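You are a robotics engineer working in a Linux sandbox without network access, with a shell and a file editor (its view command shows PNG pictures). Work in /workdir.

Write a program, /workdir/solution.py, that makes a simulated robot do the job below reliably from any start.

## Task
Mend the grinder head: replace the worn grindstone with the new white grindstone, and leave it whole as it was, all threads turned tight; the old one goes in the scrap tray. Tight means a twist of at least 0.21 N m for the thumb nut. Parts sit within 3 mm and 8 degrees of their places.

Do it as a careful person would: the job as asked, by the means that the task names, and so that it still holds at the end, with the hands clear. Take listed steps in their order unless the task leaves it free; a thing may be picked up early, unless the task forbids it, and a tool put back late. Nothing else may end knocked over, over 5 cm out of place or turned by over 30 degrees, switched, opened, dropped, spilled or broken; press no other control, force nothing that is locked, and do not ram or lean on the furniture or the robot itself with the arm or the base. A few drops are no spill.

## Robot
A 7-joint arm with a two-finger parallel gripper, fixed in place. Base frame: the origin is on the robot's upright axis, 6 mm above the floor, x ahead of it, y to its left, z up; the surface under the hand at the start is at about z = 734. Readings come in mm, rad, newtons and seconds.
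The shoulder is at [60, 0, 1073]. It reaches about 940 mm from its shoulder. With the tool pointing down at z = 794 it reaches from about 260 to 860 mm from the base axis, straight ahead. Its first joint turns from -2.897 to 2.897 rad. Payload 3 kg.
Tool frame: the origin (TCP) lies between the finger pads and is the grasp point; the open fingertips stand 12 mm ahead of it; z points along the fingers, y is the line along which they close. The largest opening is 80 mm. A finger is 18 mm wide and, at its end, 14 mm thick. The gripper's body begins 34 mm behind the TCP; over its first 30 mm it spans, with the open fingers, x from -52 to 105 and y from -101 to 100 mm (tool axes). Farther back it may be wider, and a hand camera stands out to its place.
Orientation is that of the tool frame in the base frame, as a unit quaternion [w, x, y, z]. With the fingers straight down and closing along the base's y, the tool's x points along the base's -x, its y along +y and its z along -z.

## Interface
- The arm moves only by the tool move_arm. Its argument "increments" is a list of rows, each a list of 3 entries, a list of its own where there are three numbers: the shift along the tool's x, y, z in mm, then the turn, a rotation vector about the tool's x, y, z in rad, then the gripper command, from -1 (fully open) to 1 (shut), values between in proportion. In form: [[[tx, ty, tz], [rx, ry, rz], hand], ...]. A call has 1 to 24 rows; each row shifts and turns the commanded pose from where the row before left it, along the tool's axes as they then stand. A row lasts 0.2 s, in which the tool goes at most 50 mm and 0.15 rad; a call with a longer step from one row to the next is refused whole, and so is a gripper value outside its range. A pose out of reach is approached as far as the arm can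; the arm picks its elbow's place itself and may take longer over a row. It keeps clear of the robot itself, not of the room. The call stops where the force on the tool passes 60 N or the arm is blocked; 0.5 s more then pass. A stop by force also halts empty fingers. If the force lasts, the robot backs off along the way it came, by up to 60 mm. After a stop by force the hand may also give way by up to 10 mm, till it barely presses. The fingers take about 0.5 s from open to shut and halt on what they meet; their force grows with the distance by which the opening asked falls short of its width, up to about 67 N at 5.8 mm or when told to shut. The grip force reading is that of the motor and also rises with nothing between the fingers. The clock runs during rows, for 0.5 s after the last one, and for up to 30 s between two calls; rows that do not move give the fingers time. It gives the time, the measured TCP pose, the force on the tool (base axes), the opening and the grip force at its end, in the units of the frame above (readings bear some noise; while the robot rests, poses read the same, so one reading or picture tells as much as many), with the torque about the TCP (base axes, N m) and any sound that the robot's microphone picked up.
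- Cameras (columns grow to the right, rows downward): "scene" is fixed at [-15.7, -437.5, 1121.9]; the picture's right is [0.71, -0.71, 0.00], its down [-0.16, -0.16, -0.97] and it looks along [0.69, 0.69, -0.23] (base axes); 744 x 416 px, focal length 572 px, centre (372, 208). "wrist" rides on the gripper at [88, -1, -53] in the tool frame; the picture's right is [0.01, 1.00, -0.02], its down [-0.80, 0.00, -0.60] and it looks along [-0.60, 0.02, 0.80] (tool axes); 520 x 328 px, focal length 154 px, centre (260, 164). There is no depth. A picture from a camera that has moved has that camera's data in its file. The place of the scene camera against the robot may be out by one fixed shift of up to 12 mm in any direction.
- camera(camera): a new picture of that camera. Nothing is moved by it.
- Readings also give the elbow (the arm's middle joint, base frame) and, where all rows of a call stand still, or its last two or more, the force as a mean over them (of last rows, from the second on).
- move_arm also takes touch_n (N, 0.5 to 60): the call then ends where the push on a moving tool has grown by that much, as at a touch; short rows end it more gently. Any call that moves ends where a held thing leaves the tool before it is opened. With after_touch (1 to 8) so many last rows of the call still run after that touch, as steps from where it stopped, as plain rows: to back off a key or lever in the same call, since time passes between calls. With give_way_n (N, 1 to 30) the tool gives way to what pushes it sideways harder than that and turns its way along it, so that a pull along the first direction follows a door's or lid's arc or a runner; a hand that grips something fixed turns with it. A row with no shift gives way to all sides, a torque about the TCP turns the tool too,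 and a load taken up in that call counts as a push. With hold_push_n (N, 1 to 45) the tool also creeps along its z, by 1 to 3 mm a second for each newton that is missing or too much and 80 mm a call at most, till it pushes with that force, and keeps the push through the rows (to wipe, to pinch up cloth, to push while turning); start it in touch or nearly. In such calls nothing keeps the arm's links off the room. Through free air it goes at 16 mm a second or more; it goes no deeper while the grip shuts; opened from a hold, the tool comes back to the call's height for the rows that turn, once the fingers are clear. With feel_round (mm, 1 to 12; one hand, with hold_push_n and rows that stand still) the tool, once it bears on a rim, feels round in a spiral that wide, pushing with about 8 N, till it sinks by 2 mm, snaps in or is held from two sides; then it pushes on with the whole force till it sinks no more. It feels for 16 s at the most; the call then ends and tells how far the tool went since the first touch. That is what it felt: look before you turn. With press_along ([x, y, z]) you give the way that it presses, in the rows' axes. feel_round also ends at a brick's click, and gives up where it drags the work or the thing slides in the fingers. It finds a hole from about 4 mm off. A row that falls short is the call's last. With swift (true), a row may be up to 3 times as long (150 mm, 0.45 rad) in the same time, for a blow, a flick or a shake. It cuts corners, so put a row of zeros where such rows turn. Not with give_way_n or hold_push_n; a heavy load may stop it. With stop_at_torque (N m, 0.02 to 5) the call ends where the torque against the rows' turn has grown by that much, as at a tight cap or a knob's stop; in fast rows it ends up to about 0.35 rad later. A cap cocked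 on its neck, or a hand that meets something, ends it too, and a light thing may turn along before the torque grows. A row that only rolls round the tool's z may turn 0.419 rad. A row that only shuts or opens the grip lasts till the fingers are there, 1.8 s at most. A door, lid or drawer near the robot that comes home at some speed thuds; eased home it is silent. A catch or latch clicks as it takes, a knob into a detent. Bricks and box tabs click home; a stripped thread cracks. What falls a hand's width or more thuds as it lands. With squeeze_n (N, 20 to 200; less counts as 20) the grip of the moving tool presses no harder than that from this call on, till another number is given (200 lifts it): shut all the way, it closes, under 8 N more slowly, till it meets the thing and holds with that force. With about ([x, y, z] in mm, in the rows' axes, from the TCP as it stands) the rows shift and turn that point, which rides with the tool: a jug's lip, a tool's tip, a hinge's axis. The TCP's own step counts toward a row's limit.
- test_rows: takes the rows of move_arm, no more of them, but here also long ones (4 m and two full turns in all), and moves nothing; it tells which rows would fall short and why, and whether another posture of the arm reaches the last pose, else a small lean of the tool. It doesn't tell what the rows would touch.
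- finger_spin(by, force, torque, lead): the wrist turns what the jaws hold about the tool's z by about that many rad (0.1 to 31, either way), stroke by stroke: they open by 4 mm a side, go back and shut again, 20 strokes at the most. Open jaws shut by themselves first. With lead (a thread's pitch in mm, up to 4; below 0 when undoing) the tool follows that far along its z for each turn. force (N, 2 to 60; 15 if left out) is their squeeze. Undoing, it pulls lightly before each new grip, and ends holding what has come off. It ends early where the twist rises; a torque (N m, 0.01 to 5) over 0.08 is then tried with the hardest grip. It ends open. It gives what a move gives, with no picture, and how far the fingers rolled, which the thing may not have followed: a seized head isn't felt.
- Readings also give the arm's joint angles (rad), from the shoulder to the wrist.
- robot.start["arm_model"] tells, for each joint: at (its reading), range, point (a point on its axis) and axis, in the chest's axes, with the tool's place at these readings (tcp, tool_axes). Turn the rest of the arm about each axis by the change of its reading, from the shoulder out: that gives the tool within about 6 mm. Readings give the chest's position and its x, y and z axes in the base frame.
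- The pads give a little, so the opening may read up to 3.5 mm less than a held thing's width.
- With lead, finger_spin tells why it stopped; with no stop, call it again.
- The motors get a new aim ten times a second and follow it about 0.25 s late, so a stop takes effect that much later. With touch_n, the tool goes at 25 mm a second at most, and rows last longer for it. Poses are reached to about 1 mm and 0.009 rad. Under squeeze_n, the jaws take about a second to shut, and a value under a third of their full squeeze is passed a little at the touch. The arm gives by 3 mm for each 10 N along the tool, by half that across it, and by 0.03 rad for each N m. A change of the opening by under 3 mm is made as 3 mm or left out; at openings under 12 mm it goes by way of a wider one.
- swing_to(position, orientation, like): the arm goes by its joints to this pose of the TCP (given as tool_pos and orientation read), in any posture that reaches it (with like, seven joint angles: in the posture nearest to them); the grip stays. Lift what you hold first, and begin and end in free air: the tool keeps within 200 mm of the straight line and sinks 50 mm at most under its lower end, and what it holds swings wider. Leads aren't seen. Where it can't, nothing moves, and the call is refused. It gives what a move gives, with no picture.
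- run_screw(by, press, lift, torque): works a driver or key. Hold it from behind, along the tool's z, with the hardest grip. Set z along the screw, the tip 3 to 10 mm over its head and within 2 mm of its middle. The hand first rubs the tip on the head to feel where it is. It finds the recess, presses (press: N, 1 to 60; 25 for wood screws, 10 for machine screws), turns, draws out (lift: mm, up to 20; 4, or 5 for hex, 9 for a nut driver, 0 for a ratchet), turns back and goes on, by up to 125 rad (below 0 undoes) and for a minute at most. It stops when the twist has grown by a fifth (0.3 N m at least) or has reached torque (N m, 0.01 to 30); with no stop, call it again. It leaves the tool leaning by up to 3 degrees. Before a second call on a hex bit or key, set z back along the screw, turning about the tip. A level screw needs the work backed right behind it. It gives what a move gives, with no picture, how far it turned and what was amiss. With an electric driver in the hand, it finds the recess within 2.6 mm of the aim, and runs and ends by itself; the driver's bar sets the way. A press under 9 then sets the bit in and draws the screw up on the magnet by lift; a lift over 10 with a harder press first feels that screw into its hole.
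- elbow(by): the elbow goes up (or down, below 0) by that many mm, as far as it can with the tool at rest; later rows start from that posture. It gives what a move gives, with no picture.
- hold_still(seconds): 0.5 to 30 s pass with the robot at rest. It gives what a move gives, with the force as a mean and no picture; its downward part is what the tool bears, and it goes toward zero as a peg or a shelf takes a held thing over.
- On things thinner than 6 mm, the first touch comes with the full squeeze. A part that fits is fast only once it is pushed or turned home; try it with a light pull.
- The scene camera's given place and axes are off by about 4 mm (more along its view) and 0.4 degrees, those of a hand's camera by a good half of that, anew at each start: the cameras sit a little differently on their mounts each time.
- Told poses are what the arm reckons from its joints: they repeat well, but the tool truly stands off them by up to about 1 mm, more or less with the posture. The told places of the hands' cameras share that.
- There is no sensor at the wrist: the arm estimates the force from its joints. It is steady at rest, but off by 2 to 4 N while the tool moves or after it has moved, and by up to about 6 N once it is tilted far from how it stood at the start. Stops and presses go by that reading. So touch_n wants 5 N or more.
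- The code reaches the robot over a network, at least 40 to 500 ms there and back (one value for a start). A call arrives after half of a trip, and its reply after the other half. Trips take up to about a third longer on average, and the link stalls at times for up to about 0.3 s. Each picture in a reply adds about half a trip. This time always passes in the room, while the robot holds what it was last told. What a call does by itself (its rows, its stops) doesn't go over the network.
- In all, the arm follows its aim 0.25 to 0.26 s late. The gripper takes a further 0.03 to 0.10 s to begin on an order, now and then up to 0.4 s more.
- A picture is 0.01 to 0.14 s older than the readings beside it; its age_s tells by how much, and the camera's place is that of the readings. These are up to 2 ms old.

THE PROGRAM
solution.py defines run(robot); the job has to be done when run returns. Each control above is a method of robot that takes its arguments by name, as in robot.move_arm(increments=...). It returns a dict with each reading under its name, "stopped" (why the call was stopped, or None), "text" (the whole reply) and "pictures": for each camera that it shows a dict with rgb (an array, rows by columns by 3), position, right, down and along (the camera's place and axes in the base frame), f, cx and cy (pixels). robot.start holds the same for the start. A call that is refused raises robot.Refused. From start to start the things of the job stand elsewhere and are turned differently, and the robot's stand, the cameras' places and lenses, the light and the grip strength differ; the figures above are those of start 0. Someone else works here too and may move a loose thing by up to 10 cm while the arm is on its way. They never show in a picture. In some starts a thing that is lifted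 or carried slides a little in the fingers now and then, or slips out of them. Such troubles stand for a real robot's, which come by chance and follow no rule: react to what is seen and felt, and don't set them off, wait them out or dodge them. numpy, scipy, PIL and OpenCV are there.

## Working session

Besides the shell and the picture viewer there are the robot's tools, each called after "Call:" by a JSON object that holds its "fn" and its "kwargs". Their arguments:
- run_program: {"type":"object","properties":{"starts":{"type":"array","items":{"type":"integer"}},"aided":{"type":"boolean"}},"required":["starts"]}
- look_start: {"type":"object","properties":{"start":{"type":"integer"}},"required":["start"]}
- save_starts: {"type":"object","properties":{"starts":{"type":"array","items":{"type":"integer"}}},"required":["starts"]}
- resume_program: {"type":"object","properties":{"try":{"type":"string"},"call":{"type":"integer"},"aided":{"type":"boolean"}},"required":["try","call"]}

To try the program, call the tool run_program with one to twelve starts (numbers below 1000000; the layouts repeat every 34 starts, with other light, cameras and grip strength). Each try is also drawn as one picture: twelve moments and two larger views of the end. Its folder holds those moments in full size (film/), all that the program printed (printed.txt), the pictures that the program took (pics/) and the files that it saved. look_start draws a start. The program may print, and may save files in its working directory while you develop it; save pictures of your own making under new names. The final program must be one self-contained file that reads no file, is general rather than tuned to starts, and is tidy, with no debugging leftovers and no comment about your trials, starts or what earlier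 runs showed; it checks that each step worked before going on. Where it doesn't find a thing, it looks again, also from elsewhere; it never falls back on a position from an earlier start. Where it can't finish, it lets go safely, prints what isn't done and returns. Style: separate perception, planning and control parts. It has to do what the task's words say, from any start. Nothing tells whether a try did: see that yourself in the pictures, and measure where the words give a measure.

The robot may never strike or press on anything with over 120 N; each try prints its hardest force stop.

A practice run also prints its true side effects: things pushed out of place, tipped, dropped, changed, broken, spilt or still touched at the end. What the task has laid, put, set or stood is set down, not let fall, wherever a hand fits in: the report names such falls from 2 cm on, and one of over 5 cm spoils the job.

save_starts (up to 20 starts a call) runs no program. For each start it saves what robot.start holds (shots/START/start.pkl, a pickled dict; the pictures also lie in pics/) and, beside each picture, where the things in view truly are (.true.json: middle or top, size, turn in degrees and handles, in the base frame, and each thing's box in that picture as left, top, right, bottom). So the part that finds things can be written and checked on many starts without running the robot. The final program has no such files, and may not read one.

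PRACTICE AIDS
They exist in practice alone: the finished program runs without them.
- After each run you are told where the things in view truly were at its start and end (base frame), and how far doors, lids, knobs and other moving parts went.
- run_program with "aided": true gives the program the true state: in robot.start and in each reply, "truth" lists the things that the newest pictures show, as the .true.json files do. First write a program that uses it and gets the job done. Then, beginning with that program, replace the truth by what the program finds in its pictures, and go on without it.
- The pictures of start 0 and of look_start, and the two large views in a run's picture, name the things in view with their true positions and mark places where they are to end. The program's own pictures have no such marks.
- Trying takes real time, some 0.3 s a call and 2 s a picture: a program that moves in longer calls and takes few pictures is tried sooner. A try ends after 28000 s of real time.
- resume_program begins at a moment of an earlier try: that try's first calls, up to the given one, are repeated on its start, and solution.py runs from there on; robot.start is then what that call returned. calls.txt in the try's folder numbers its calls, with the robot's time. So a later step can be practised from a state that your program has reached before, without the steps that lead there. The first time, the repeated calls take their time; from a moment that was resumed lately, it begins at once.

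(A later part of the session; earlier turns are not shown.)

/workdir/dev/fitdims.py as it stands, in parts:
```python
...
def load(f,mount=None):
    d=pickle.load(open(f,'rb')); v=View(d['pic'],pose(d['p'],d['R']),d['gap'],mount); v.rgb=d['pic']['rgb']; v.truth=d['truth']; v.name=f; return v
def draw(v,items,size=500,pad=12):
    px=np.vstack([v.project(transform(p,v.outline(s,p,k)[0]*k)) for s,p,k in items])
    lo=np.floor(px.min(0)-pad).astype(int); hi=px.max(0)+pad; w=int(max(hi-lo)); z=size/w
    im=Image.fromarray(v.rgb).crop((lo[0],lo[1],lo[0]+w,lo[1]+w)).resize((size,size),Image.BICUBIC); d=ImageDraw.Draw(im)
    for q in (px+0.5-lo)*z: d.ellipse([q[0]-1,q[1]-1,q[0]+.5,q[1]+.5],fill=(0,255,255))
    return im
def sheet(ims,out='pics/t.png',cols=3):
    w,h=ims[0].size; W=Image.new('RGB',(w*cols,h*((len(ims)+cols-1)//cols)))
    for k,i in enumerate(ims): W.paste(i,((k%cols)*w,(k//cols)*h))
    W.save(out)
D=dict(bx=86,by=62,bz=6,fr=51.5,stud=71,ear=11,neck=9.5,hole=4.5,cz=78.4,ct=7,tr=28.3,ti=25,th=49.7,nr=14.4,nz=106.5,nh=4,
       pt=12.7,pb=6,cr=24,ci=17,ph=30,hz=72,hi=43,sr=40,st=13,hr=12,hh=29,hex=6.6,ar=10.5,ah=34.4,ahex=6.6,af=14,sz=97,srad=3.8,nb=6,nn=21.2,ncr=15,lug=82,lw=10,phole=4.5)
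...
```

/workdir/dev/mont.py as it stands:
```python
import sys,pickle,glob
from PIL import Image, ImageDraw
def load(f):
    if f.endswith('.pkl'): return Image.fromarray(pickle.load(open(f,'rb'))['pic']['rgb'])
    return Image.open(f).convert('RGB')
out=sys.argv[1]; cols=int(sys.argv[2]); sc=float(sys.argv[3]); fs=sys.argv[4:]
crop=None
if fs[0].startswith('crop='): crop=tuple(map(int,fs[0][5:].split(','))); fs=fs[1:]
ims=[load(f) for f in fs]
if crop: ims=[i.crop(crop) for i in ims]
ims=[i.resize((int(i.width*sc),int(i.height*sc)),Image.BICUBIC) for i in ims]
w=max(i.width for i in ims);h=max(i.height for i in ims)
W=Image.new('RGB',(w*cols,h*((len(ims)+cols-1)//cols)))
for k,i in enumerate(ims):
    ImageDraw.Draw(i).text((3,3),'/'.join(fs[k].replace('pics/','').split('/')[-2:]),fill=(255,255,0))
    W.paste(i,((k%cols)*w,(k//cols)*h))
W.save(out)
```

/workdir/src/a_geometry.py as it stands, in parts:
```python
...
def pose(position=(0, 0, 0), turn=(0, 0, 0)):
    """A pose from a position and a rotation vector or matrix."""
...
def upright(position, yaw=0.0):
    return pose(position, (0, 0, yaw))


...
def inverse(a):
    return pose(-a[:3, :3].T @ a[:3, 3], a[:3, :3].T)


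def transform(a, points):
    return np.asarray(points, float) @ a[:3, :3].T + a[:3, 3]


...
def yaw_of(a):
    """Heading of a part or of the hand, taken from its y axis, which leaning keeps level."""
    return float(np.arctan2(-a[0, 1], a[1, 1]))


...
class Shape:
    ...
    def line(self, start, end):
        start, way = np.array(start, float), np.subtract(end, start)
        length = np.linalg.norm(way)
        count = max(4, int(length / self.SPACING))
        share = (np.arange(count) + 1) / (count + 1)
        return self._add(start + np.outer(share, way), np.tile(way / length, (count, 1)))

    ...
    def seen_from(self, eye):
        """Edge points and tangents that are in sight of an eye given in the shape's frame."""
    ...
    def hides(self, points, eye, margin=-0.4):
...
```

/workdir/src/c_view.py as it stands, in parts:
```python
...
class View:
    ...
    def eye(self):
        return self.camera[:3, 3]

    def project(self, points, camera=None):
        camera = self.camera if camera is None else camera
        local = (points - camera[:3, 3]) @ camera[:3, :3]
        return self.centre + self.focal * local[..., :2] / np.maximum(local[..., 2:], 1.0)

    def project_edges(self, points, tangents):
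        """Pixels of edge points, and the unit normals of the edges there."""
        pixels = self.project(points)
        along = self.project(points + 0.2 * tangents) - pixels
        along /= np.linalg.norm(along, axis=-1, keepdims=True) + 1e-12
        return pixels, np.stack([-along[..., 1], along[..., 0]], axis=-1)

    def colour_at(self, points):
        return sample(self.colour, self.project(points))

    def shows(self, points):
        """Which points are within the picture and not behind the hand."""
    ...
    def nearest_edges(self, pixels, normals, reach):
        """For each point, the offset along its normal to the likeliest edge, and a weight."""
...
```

View /workdir/pics/t.png

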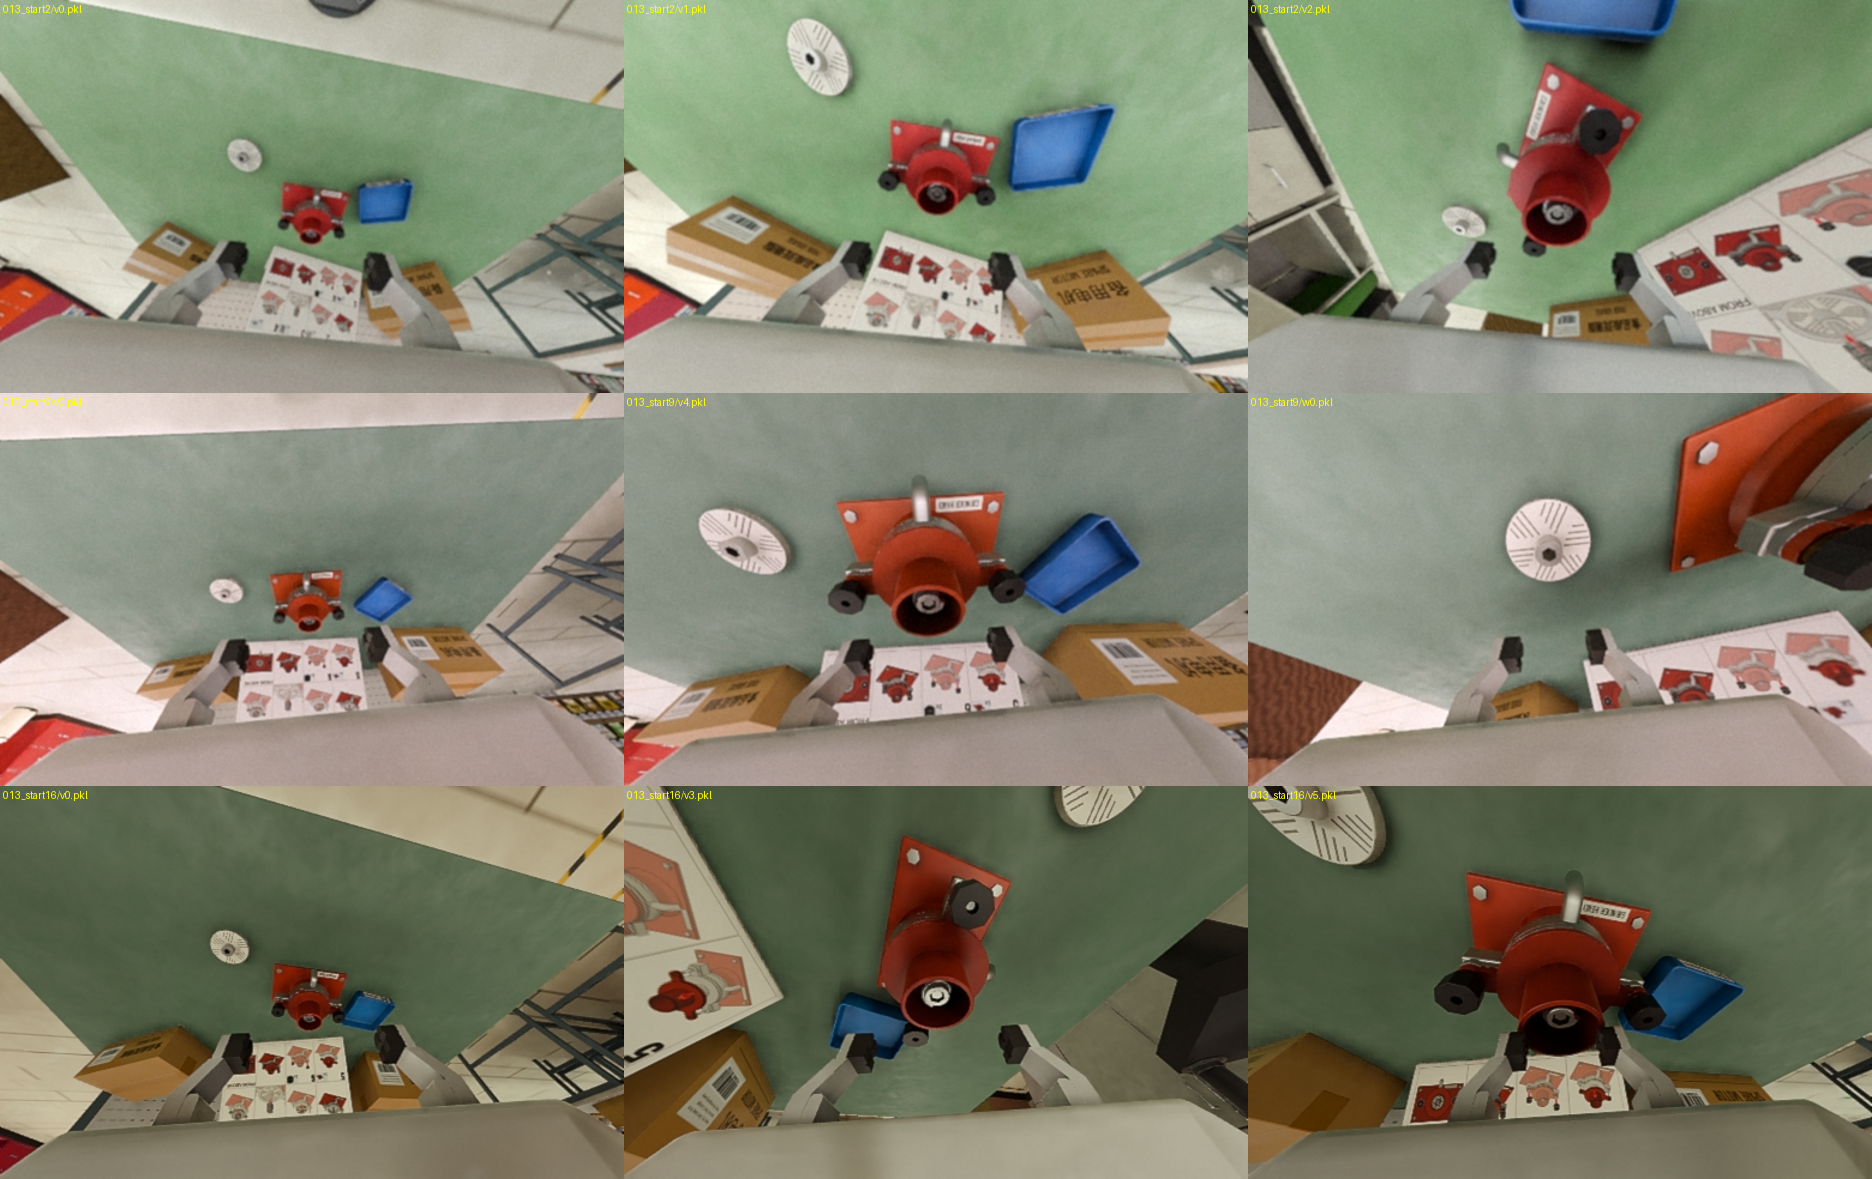

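View /workdir/start0/pics/000_scene.png

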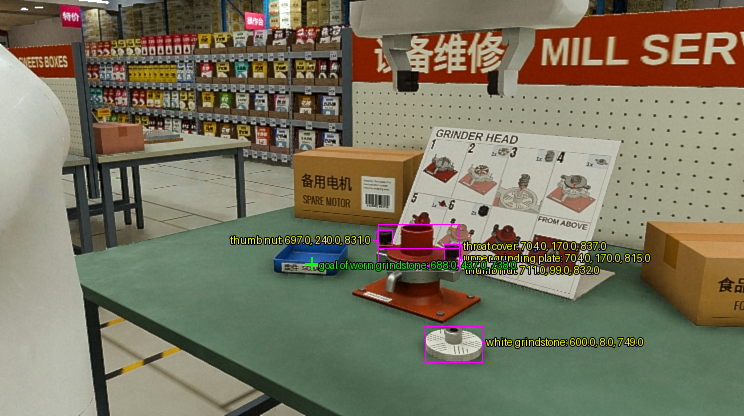

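```bash
cd /workdir && cat > dev/bundle.py <<'EOF'
import sys
__name__='x'
exec(open('dev/fitdims.py').read())
D.update(bx=95.5,by=61,sz=99,hole=4.2,phole=4.2,nh=3.6)
Y=np.radians(-84); H=upright((704,169.7,734.3),Y)
R=lambda n,t:load(f'runs/{n:03d}_start0/{t}.pkl')
fl=[3,3,.05,0,0,.05]
G=[[head,H,[R(4,t) for t in('a0','a3','a4','a5','a6')]+[R(5,'n0a')],fl],
   [cover,upright((541,151,734.3),Y),[R(7,'b3')],fl],
   [cover,upright((704.5,170,812.7),Y),[R(7,'b0'),R(7,'b1')],fl],
   [cover,upright((704.5,170,854.6),Y),[R(7,'b2')],[3,3,.3,0,0,.05]],
   [plate,upright((704,170,800),Y),[R(7,t) for t in('b4','b5','b6','b7')],fl],
   [plate,upright((721,-49,734.3),Y),[R(8,'c2'),R(9,'pl0')],fl],
   [bowl,H,[R(8,t) for t in('c3','c4','c5','d1','d2','d3','d6','d7')],fl],
   [base,H,[R(7,'b6'),R(5,'n0f'),R(5,'n0e'),R(5,'n0d1')],fl],
   [stone,upright((600,8,734.3),np.radians(161)),[R(4,t) for t in('a0','a1','a2')]+[R(9,'st0')],[3,3,.05,0,0,.1]],
   [auger,upright((500,290,734.3),Y),[R(8,'c7'),R(8,'d0'),R(9,'au0')],[3,3,.05,0,0,.1]],
   [nut,upright((561,251,734.3),np.radians(143)),[R(8,'d0'),R(7,'b3'),R(6,'n0g')],[3,3,.05,0,0,.1]],
   [nut,upright((560,310,734.3),np.radians(-171)),[R(8,'d0'),R(7,'b3'),R(6,'n1g')],[3,3,.05,0,0,.1]]]
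def allpts(s,eye):
    h=s.solids; s.solids=[]; p,t=s.seen_from(eye); s.solids=h
    return p,t
keys=[k for k in D if k not in('cz','th','ph','hh','ah','nn','pb','af','lug','lw','nz','nr')]
m=np.zeros(6); ms=np.array([2,2,2,.005,.005,.005]); dp=[np.zeros(6) for g in G]; D0=dict(D)
for it,reach in enumerate((5,4,3,3,2,2,2,1.5,1.5,1.5)):
    N=6+len(keys)+6*len(G); A=np.zeros((N,N)); b=np.zeros(N)
    A[:6,:6]=np.diag(1/ms**2); b[:6]=-m/ms**2
    for i,k in enumerate(keys): w=1/(1.5 if it>1 else .05)**2; A[6+i,6+i]=w; b[6+i]=-(D[k]-D0[k])*w
    qs=[]
    for gi,(f,p0,vs,fr) in enumerate(G):
        o=6+len(keys)+6*gi; fr=np.maximum(fr,1e-5); A[o:o+6,o:o+6]+=np.diag(1/fr**2); b[o:o+6]-=dp[gi]/fr**2
        P=lambda d:p0@pose(d[:3],d[3:]); p=P(dp[gi]); s=f(D); alt={k:f({**D,k:D[k]+1e-3}) for k in keys}; q=[]
        for v in vs:
            v.camera=v.told@pose(m[:3],m[3:]); eye=transform(inverse(p),v.eye)
            pts,tg=allpts(s,eye); k=~s.hides(pts,eye)&v.shows(transform(p,pts))
            if k.sum()<5: continue
            W=transform(p,pts[k]); px,n=v.project_edges(W,tg[k]@p[:3,:3].T); off,cl=v.nearest_edges(px,n,reach)
            w=cl/(1+(off/(.35*reach))**2)/.5
            J=np.zeros((len(px),N))
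            for j in range(6):
                e=np.eye(6)[j]*1e-4
                J[:,j]=((v.project(W,v.told@pose((m+e)[:3],(m+e)[3:]))-px)*n).sum(1)/1e-4
                J[:,o+j]=((v.project(transform(P(dp[gi]+e),pts[k]))-px)*n).sum(1)/1e-4
            for i,kk in enumerate(keys):
                p2=allpts(alt[kk],eye)[0]
                if p2.shape==pts.shape: J[:,6+i]=((v.project(transform(p,p2[k]))-px)*n).sum(1)/1e-3
            A+=J.T@(w[:,None]*J); b+=J.T@(w*off); q.append((cl*np.exp(-off**2)).mean())
        qs.append(np.round(np.mean(q),2))
    x=np.linalg.solve(A,b); m+=x[:6]
    for i,k in enumerate(keys): D[k]+=x[6+i]
    for gi in range(len(G)): dp[gi]+=x[6+len(keys)+6*gi:][:6]
    print(reach,np.round(m[:3],2),np.round(m[3:],4),*qs)
print({k:round(float(v),2) for k,v in D.items()})
ims=[]
for gi,(f,p0,vs,fr) in enumerate(G):
    p=p0@pose(dp[gi][:3],dp[gi][3:]); print(f.__name__,np.round(p[:3,3],2),round(np.degrees(yaw_of(p)),1))
    ims.append(draw(vs[-1],[(f(D),p,1)]))
sheet(ims,cols=4)
EOF
time python3 dev/bundle.py
```

```text
5 [-0.84  0.29 -1.15] [ 0.002  -0.0026  0.0017] 0.39 0.48 0.27 0.25 0.26 0.37 0.26 0.29 0.32 0.26 0.31 0.35
4 [-1.21  0.69 -1.67] [ 0.0035 -0.0019  0.0023] 0.5 0.61 0.42 0.39 0.45 0.66 0.41 0.71 0.62 0.49 0.51 0.5
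3 [-1.4   0.92 -1.76] [ 0.0041 -0.0009  0.0026] 0.57 0.62 0.46 0.49 0.52 0.72 0.53 0.73 0.69 0.62 0.58 0.56
3 [-1.49  1.02 -1.8 ] [ 0.0043 -0.0005  0.0027] 0.59 0.65 0.48 0.53 0.57 0.75 0.68 0.74 0.82 0.68 0.65 0.65
2 [-1.5   1.08 -1.82] [ 0.0045 -0.0005  0.0028] 0.59 0.65 0.5 0.54 0.58 0.76 0.69 0.74 0.82 0.69 0.66 0.66
2 [-1.51  1.12 -1.84] [ 0.0046 -0.0005  0.0028] 0.59 0.66 0.5 0.56 0.58 0.76 0.69 0.74 0.83 0.69 0.67 0.67
2 [-1.5   1.14 -1.86] [ 0.0047 -0.0005  0.0029] 0.59 0.66 0.51 0.56 0.58 0.77 0.68 0.74 0.84 0.68 0.67 0.67
1.5 [-1.5   1.17 -1.86] [ 0.0047 -0.0006  0.0029] 0.59 0.66 0.51 0.57 0.59 0.77 0.68 0.75 0.84 0.68 0.67 0.67
1.5 [-1.49  1.18 -1.86] [ 0.0047 -0.0006  0.0028] 0.59 0.66 0.52 0.57 0.58 0.77 0.68 0.75 0.84 0.68 0.67 0.67
1.5 [-1.49  1.19 -1.85] [ 0.0048 -0.0006  0.0029] 0.59 0.66 0.52 0.58 0.58 0.77 0.69 0.75 0.84 0.68 0.67 0.67
{'bx': 95.27, 'by': 61.34, 'bz': 6.67, 'fr': 51.64, 'stud': 70.85, 'ear': 11.18, 'neck': 10.19, 'hole': 3.73, 'cz': 78.4, 'ct': 7.26, 'tr': 28.22, 'ti': 24.66, 'th': 49.7, 'nr': 14.4, 'nz': 106.5, 'nh': 3.33, 'pt': 12.71, 'pb': 6.0, 'cr': 24.33, 'ci': 17.58, 'ph': 30.0, 'hz': 70.66, 'hi': 41.21, 'sr': 40.59, 'st': 11.2, 'hr': 11.93, 'hh': 29.0, 'hex': 6.58, 'ar': 11.15, 'ah': 34.4, 'ahex': 6.57, 'af': 14.0, 'sz': 100.64, 'srad': 3.68, 'nb': 6.97, 'nn': 21.2, 'ncr': 14.49, 'lug': 82.0, 'lw': 10.0, 'phole': 3.81}
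head [704.08 169.48 734.26] -84.5
cover [541.1  150.38 734.33] -84.2
cover [704.37 169.76 812.67] -84.4
cover [704.81 169.83 855.02] -84.0
plate [703.87 169.31 799.99] -84.3
plate [720.77 -49.44 734.33] -84.3
bowl [704.25 169.45 734.3 ] -84.3
base [703.99 169.44 734.33] -84.3
stone [600.04   7.29 734.3 ] 160.8
auger [500.48 289.92 734.3 ] -83.8
nut [560.62 250.38 734.28] 144.1
nut [560.08 310.09 734.3 ] -170.8
real	0m4.938s
user	0m7.612s
sys	0m0.260s
```

View /workdir/pics/t.png

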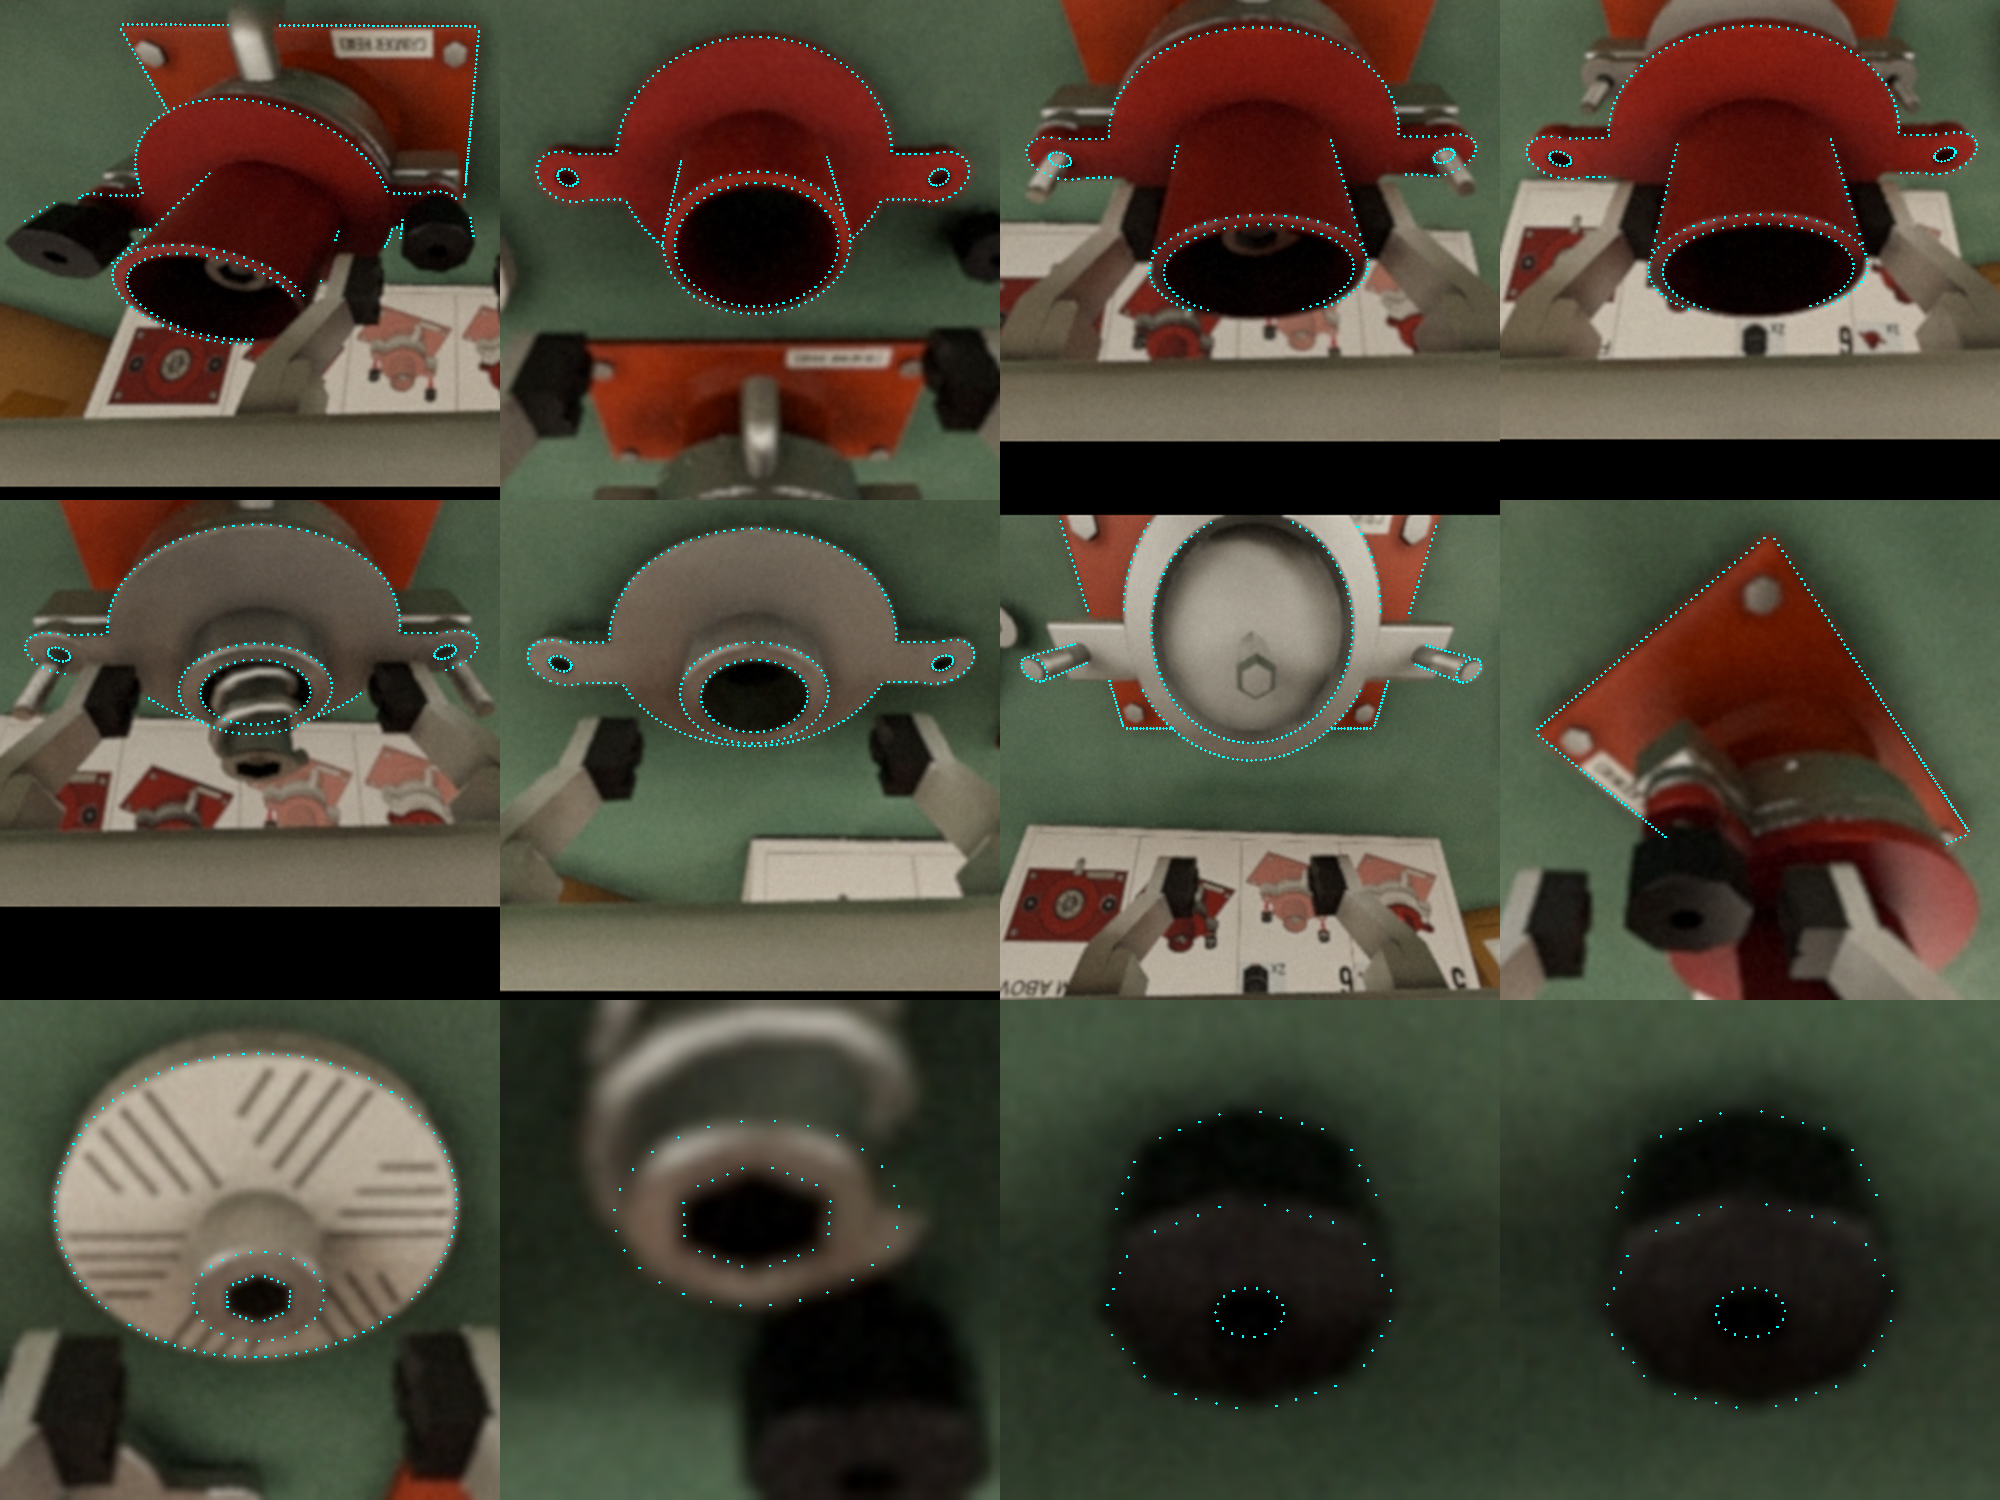

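```bash
cd /workdir && ls runs/010_start0 runs/006_start0 runs/008_start0 | tr '\n' ' '; python3 dev/mont.py pics/t.png 4 2.6 crop=170,120,350,290 runs/009_start0/st1.pkl runs/009_start0/st2.pkl runs/009_start0/st3.pkl runs/009_start0/au1.pkl runs/009_start0/au2.pkl runs/009_start0/au3.pkl runs/010_start0/n0.pkl runs/010_start0/n1.pkl runs/008_start0/c4.pkl runs/008_start0/d2.pkl runs/008_start0/d3.pkl runs/006_start0/n0f.pkl; python3 - <<'EOF'
import pickle,numpy as np
for s in range(0,34,3):
    d=pickle.load(open(f'/workdir/shots/{s}/start.pkl','rb')); print(s,d['tool_pos'],d['orientation'],d['joint angles'][6])
print(d.keys()); print(d['arm_model'])
EOF
```

```text
runs/006_start0: calls.txt end.pkl end2.pkl film film.png n0b.pkl n0d.pkl n0e.pkl n0f.pkl n0g.pkl n1b.pkl n1d.pkl n1e.pkl n1f.pkl n1g.pkl pics printed.txt solution.py  runs/008_start0: c0.pkl c1.pkl c2.pkl c3.pkl c4.pkl c5.pkl c6.pkl c7.pkl calls.txt d0.pkl d1.pkl d2.pkl d3.pkl d4.pkl d5.pkl d6.pkl d7.pkl film film.png pics printed.txt s0.pkl s1.pkl s2.pkl s3.pkl solution.py  runs/010_start0: calls.txt film film.png n0.pkl n1.pkl pics printed.txt solution.py 0 [354.0, -160.3, 1113.6] [0.0, 0.0, 1.0, 0.0] -0.422
3 [362.5, 322.3, 1052.3] [0.0, 0.001, 1.0, 0.0] 0.819
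6 [265.9, 402.0, 1055.6] [0.0, 0.0, 1.0, 0.0] 1.093
9 [441.8, 296.2, 1117.8] [0.0, 0.0, 1.0, 0.0] 0.654
12 [361.9, 137.0, 1148.9] [0.0, -0.001, 1.0, -0.002] 0.428
15 [389.7, 128.9, 1068.5] [0.0, -0.001, 1.0, 0.0] 0.405
18 [478.0, 84.8, 1159.6] [0.002, 0.0, 1.0, -0.001] 0.195
21 [3.0, 485.2, 1145.2] [-0.001, 0.001, 1.0, 0.001] 1.569
24 [393.4, 117.6, 1040.2] [0.0, 0.001, 1.0, 0.0] 0.38
27 [332.9, 449.9, 1052.8] [0.0, 0.0, 1.0, 0.0] 1.026
30 [226.8, 440.6, 1058.0] [0.0, 0.0, 1.0, 0.0] 1.208
33 [-14.5, 483.6, 1059.1] [-0.001, -0.001, 1.0, 0.0] 1.588
dict_keys(['stopped', 'text', 'clock', 'tool_pos', 'orientation', 'force', 'moment', 'finger_gap', 'grasp_force', 'joint angles', 'elbow', 'chest position', 'chest axes', 'pictures', 'arm_model'])
{'at': [0.94771, -0.21991, 0.74473, 2.28272, 0.17541, 1.02765, 1.58773], 'range': [[-2.86234, 2.86234], [-1.72788, 1.72788], [-2.86234, 2.86234], [0.10472, 3.03687], [-2.86234, 2.86234], [-0.57596, 3.12414], [-3.64774, 2.07694]], 'point': [[60.0, 0.0, 0.0], [60.0, 0.0, 0.0], [19.8, -56.0, 308.4], [8.9, 24.7, 321.6], [-12.5, 395.2, 193.0], [-12.5, 395.2, 193.0], [-14.3, 483.3, 86.1]], 'axis': [[0.0, 0.0, 1.0], [-0.8121, 0.5836, 0.0], [-0.1273, -0.1772, 0.9759], [-0.9831, -0.1081, -0.1479], [-0.0165, 0.8564, -0.5161], [-0.9998, -0.0183, 0.0017], [-0.0017, 0.0008, -1.0]], 'slides': [False, False, False, False, False, False, False], 'tcp': [-14.5, 483.4, -13.9], 'tool_axes': [[-1.0, -0.0013, 0.0017], [-0.0013, 1.0, 0.0008], [-0.0017, 0.0008, -1.0]]}
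```

View /workdir/pics/t.png

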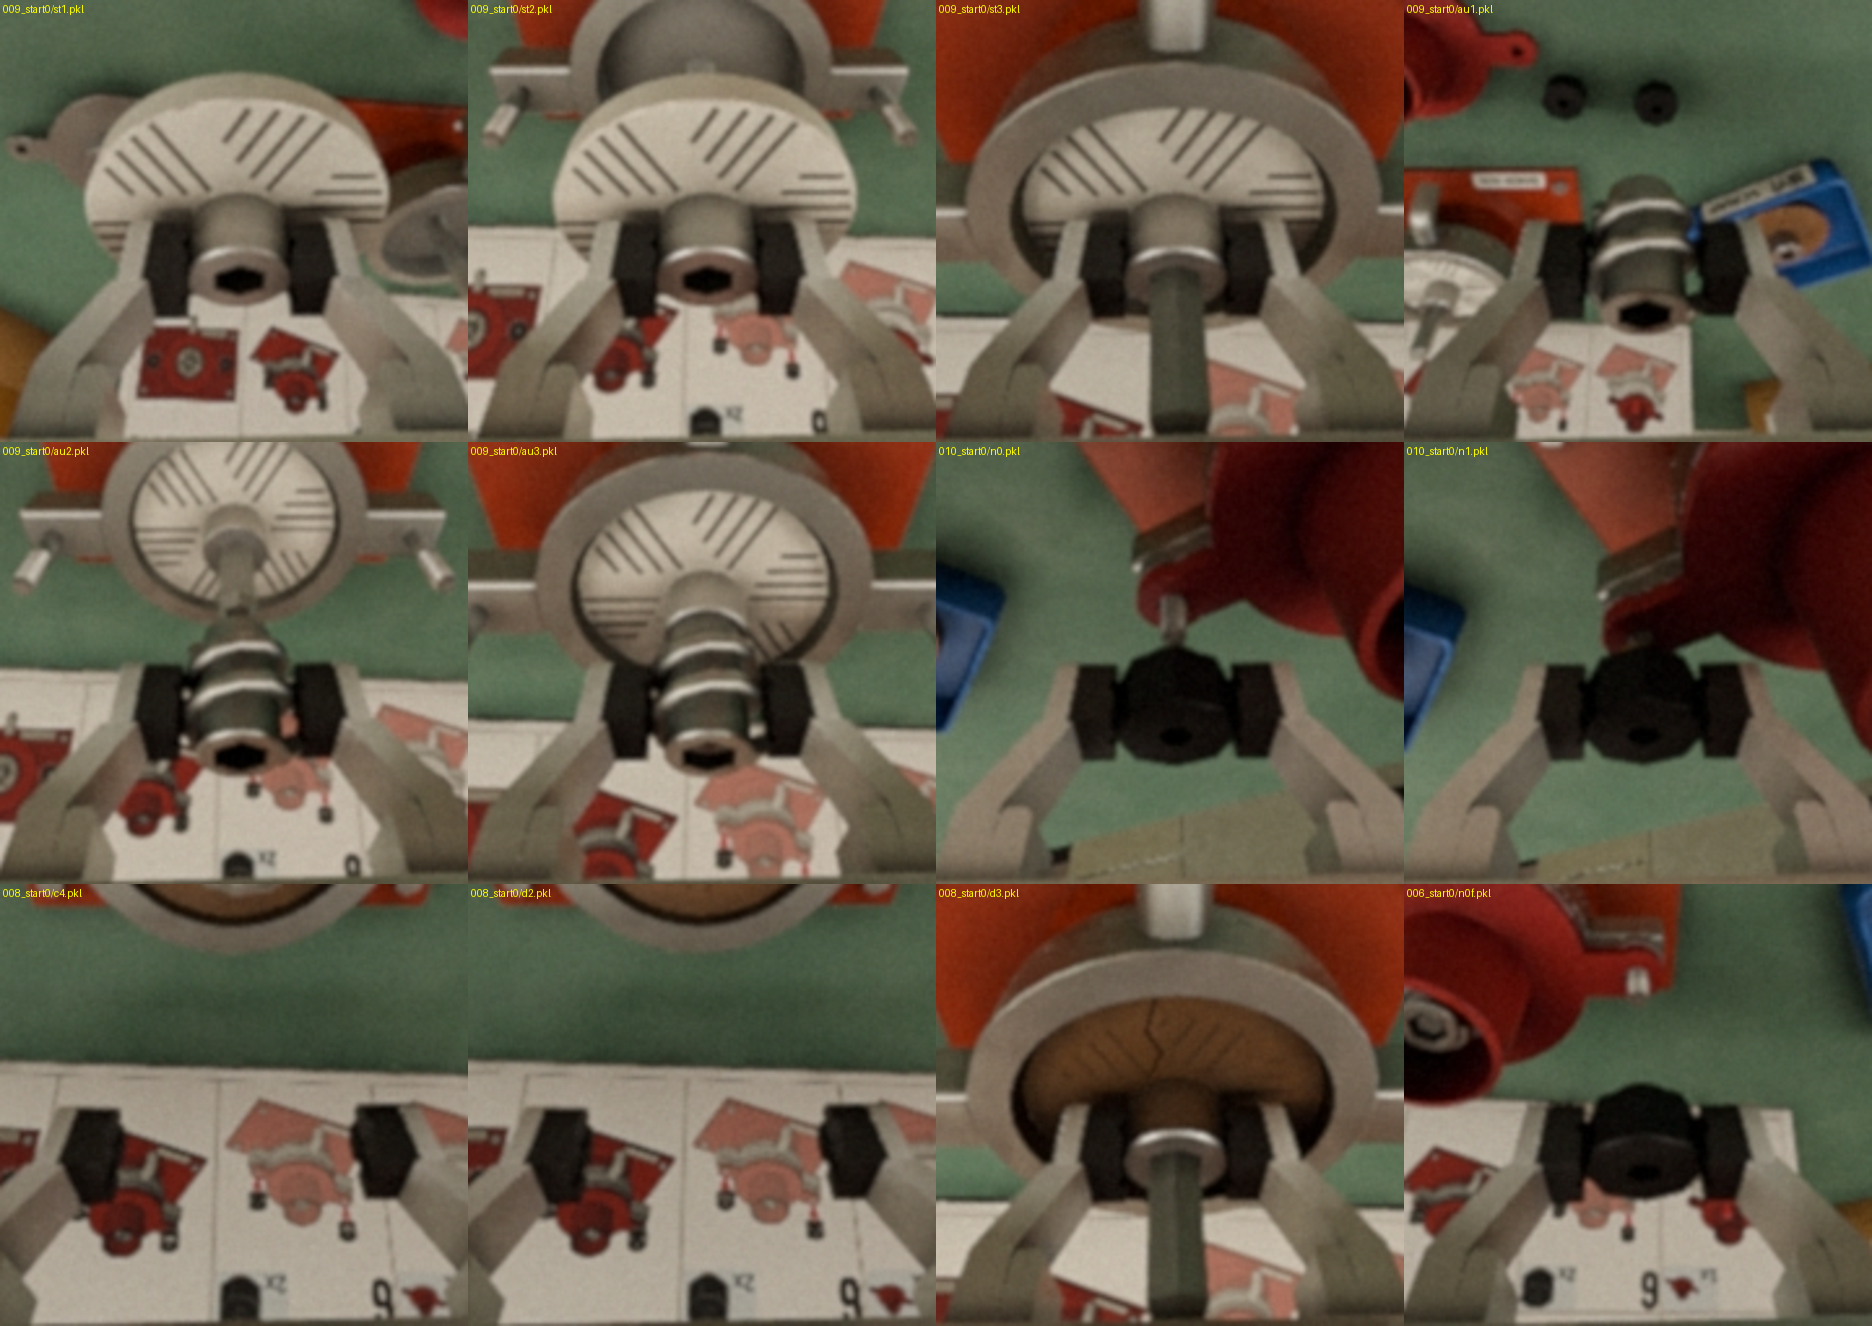

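```bash
cd /workdir && cat > dev/rect.py <<'EOF'
__name__='x'
exec(open('dev/fitdims.py').read())
M=pose([-1.49,1.19,-1.85],[.0048,-.0006,.0029])
def rect(v,p,z,half,n=800,grid=10):
    g=(np.arange(n)+.5)/n*2*half-half; x,y=np.meshgrid(g,-g)
    v.colour=np.float32(v.rgb)
    im=Image.fromarray(np.uint8(np.clip(v.colour_at(transform(p,np.dstack([x,y,z+0*x]))),0,255))); d=ImageDraw.Draw(im)
    for k in np.arange(-100,101,grid):
        u=(k+half)/2/half*n; c=(0,255,255) if k else (255,255,0); d.line([u,0,u,n],fill=c); d.line([0,u,n,u],fill=c)
    return im
v=load('runs/009_start0/st0.pkl',M)
ims=[rect(v,upright((600.04,7.29,734.3),np.radians(160.8)),11.2,45,900)]
v=load('runs/013_start2/v1.pkl')
ims.append(rect(v,upright((317,730,730.3),np.radians(-21)),28.5,80,900))
sheet(ims,cols=2)
EOF
python3 dev/rect.py; python3 - <<'EOF'
import json
for s in range(34):
    T={}
    for c in('scene','wrist'):
        j=json.load(open(f'/workdir/shots/{s}/pics/000_{c}.true.json'))
        for t in (j if isinstance(j,list) else j.get('things')): T[t['name']]=t
    print(s,[(k[:6],T[k].get('size'),T[k].get('turn_deg',T[k].get('yaw'))) for k in ('throat cover','white grindstone','scrap tray','thumb nut') if k in T])
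print(T['scrap tray'])
EOF
```

```text
0 [('throat', [164.0, 103.0, 50.0], -84.0), ('white ', [80.0, 80.0, 29.0], 161.0), ('thumb ', [30.0, 30.0, 21.0], -29.0)]
1 [('throat', [168.0, 106.0, 51.0], -94.0), ('white ', [82.0, 82.0, 29.0], -81.0), ('thumb ', [30.0, 30.0, 22.0], -94.0)]
2 [('throat', [165.0, 104.0, 50.0], -40.0), ('white ', [81.0, 81.0, 29.0], 9.0), ('thumb ', [30.0, 30.0, 21.0], -40.0)]
3 [('throat', [167.0, 105.0, 50.0], -51.0), ('white ', [81.0, 81.0, 29.0], -12.0), ('thumb ', [30.0, 30.0, 21.0], -170.0)]
4 [('throat', [165.0, 104.0, 50.0], -41.0), ('white ', [81.0, 81.0, 29.0], -6.0), ('thumb ', [30.0, 30.0, 21.0], -41.0)]
5 [('throat', [167.0, 105.0, 50.0], -42.0), ('white ', [81.0, 81.0, 29.0], -13.0), ('thumb ', [30.0, 30.0, 21.0], -42.0)]
6 [('throat', [162.0, 102.0, 49.0], -51.0), ('white ', [79.0, 79.0, 28.0], -38.0), ('scrap ', [123.0, 123.0, 31.0], -43.0), ('thumb ', [29.0, 29.0, 21.0], -51.0)]
7 [('throat', [171.0, 107.0, 52.0], -47.0), ('white ', [83.0, 83.0, 30.0], -120.0), ('thumb ', [31.0, 31.0, 22.0], -47.0)]
8 [('throat', [159.0, 100.0, 48.0], -50.0), ('white ', [78.0, 78.0, 28.0], -62.0), ('thumb ', [29.0, 29.0, 20.0], 32.0)]
9 [('throat', [172.0, 108.0, 52.0], -50.0), ('white ', [84.0, 84.0, 30.0], -64.0), ('thumb ', [31.0, 31.0, 22.0], -50.0)]
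10 [('throat', [166.0, 104.0, 50.0], -43.0), ('white ', [81.0, 81.0, 29.0], -178.0), ('thumb ', [30.0, 30.0, 21.0], -73.0)]
11 [('throat', [166.0, 104.0, 50.0], -50.0), ('white ', [81.0, 81.0, 29.0], -136.0), ('thumb ', [30.0, 30.0, 21.0], -50.0)]
12 [('throat', [172.0, 108.0, 52.0], -50.0), ('white ', [84.0, 84.0, 30.0], 15.0), ('thumb ', [31.0, 31.0, 22.0], -50.0)]
13 [('throat', [166.0, 104.0, 50.0], -44.0), ('white ', [81.0, 81.0, 29.0], -10.0), ('scrap ', [126.0, 126.0, 32.0], -40.0), ('thumb ', [30.0, 30.0, 21.0], -44.0)]
14 [('throat', [170.0, 107.0, 51.0], -43.0), ('white ', [83.0, 83.0, 30.0], 149.0), ('scrap ', [125.0, 125.0, 31.0], -36.0), ('thumb ', [31.0, 31.0, 22.0], -43.0)]
15 [('throat', [171.0, 108.0, 52.0], -52.0), ('white ', [84.0, 84.0, 30.0], -98.0), ('thumb ', [31.0, 31.0, 22.0], -52.0)]
16 [('throat', [164.0, 103.0, 50.0], -51.0), ('white ', [80.0, 80.0, 29.0], -36.0), ('thumb ', [30.0, 30.0, 21.0], 97.0)]
17 [('throat', [164.0, 103.0, 50.0], -50.0), ('white ', [80.0, 80.0, 29.0], -159.0), ('scrap ', [133.0, 133.0, 31.0], -78.0), ('thumb ', [30.0, 30.0, 21.0], 92.0)]
18 [('throat', [165.0, 104.0, 50.0], -41.0), ('white ', [81.0, 81.0, 29.0], -72.0), ('thumb ', [30.0, 30.0, 21.0], -54.0)]
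19 [('throat', [160.0, 101.0, 49.0], -43.0), ('white ', [78.0, 78.0, 28.0], 95.0), ('thumb ', [29.0, 29.0, 21.0], -43.0)]
20 [('throat', [164.0, 103.0, 49.0], -41.0), ('white ', [80.0, 80.0, 29.0], -2.0), ('thumb ', [29.0, 29.0, 21.0], 119.0)]
21 [('throat', [163.0, 103.0, 49.0], -48.0), ('white ', [80.0, 80.0, 28.0], 79.0), ('thumb ', [29.0, 29.0, 21.0], -54.0)]
22 [('throat', [166.0, 105.0, 50.0], -45.0), ('white ', [81.0, 81.0, 29.0], -11.0), ('scrap ', [138.0, 138.0, 32.0], -49.0), ('thumb ', [30.0, 30.0, 21.0], -83.0)]
23 [('throat', [162.0, 102.0, 49.0], -48.0), ('white ', [79.0, 79.0, 28.0], 64.0), ('thumb ', [29.0, 29.0, 21.0], -48.0)]
24 [('throat', [160.0, 100.0, 48.0], -40.0), ('white ', [78.0, 78.0, 28.0], -124.0), ('thumb ', [29.0, 29.0, 20.0], -130.0)]
25 [('throat', [160.0, 100.0, 48.0], -48.0), ('white ', [78.0, 78.0, 28.0], -82.0), ('scrap ', [130.0, 130.0, 32.0], -40.0), ('thumb ', [29.0, 29.0, 20.0], -144.0)]
26 [('throat', [163.0, 103.0, 49.0], -40.0), ('white ', [80.0, 80.0, 28.0], -173.0), ('thumb ', [29.0, 29.0, 21.0], 89.0)]
27 [('throat', [164.0, 103.0, 50.0], -2.0), ('white ', [80.0, 80.0, 29.0], -158.0), ('scrap ', [139.0, 139.0, 32.0], -29.0), ('thumb ', [30.0, 30.0, 21.0], -2.0)]
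28 [('throat', [166.0, 104.0, 50.0], -49.0), ('white ', [81.0, 81.0, 29.0], 22.0), ('thumb ', [30.0, 30.0, 21.0], 72.0)]
29 [('throat', [164.0, 103.0, 50.0], -45.0), ('white ', [80.0, 80.0, 29.0], -47.0), ('thumb ', [30.0, 30.0, 21.0], 6.0)]
30 [('throat', [172.0, 108.0, 52.0], -44.0), ('white ', [84.0, 84.0, 30.0], -20.0), ('scrap ', [132.0, 132.0, 30.0], -14.0), ('thumb ', [31.0, 31.0, 22.0], -44.0)]
31 [('throat', [170.0, 107.0, 51.0], -43.0), ('white ', [83.0, 83.0, 30.0], -100.0), ('thumb ', [31.0, 31.0, 22.0], -88.0)]
32 [('throat', [164.0, 103.0, 50.0], -50.0), ('white ', [80.0, 80.0, 29.0], 97.0), ('thumb ', [30.0, 30.0, 21.0], 96.0)]
33 [('throat', [171.0, 108.0, 52.0], -39.0), ('white ', [84.0, 84.0, 30.0], 135.0), ('thumb ', [31.0, 31.0, 22.0], 177.0)]Traceback (most recent call last):
  File "<stdin>", line 8, in <module>
KeyError: 'scrap tray'
```

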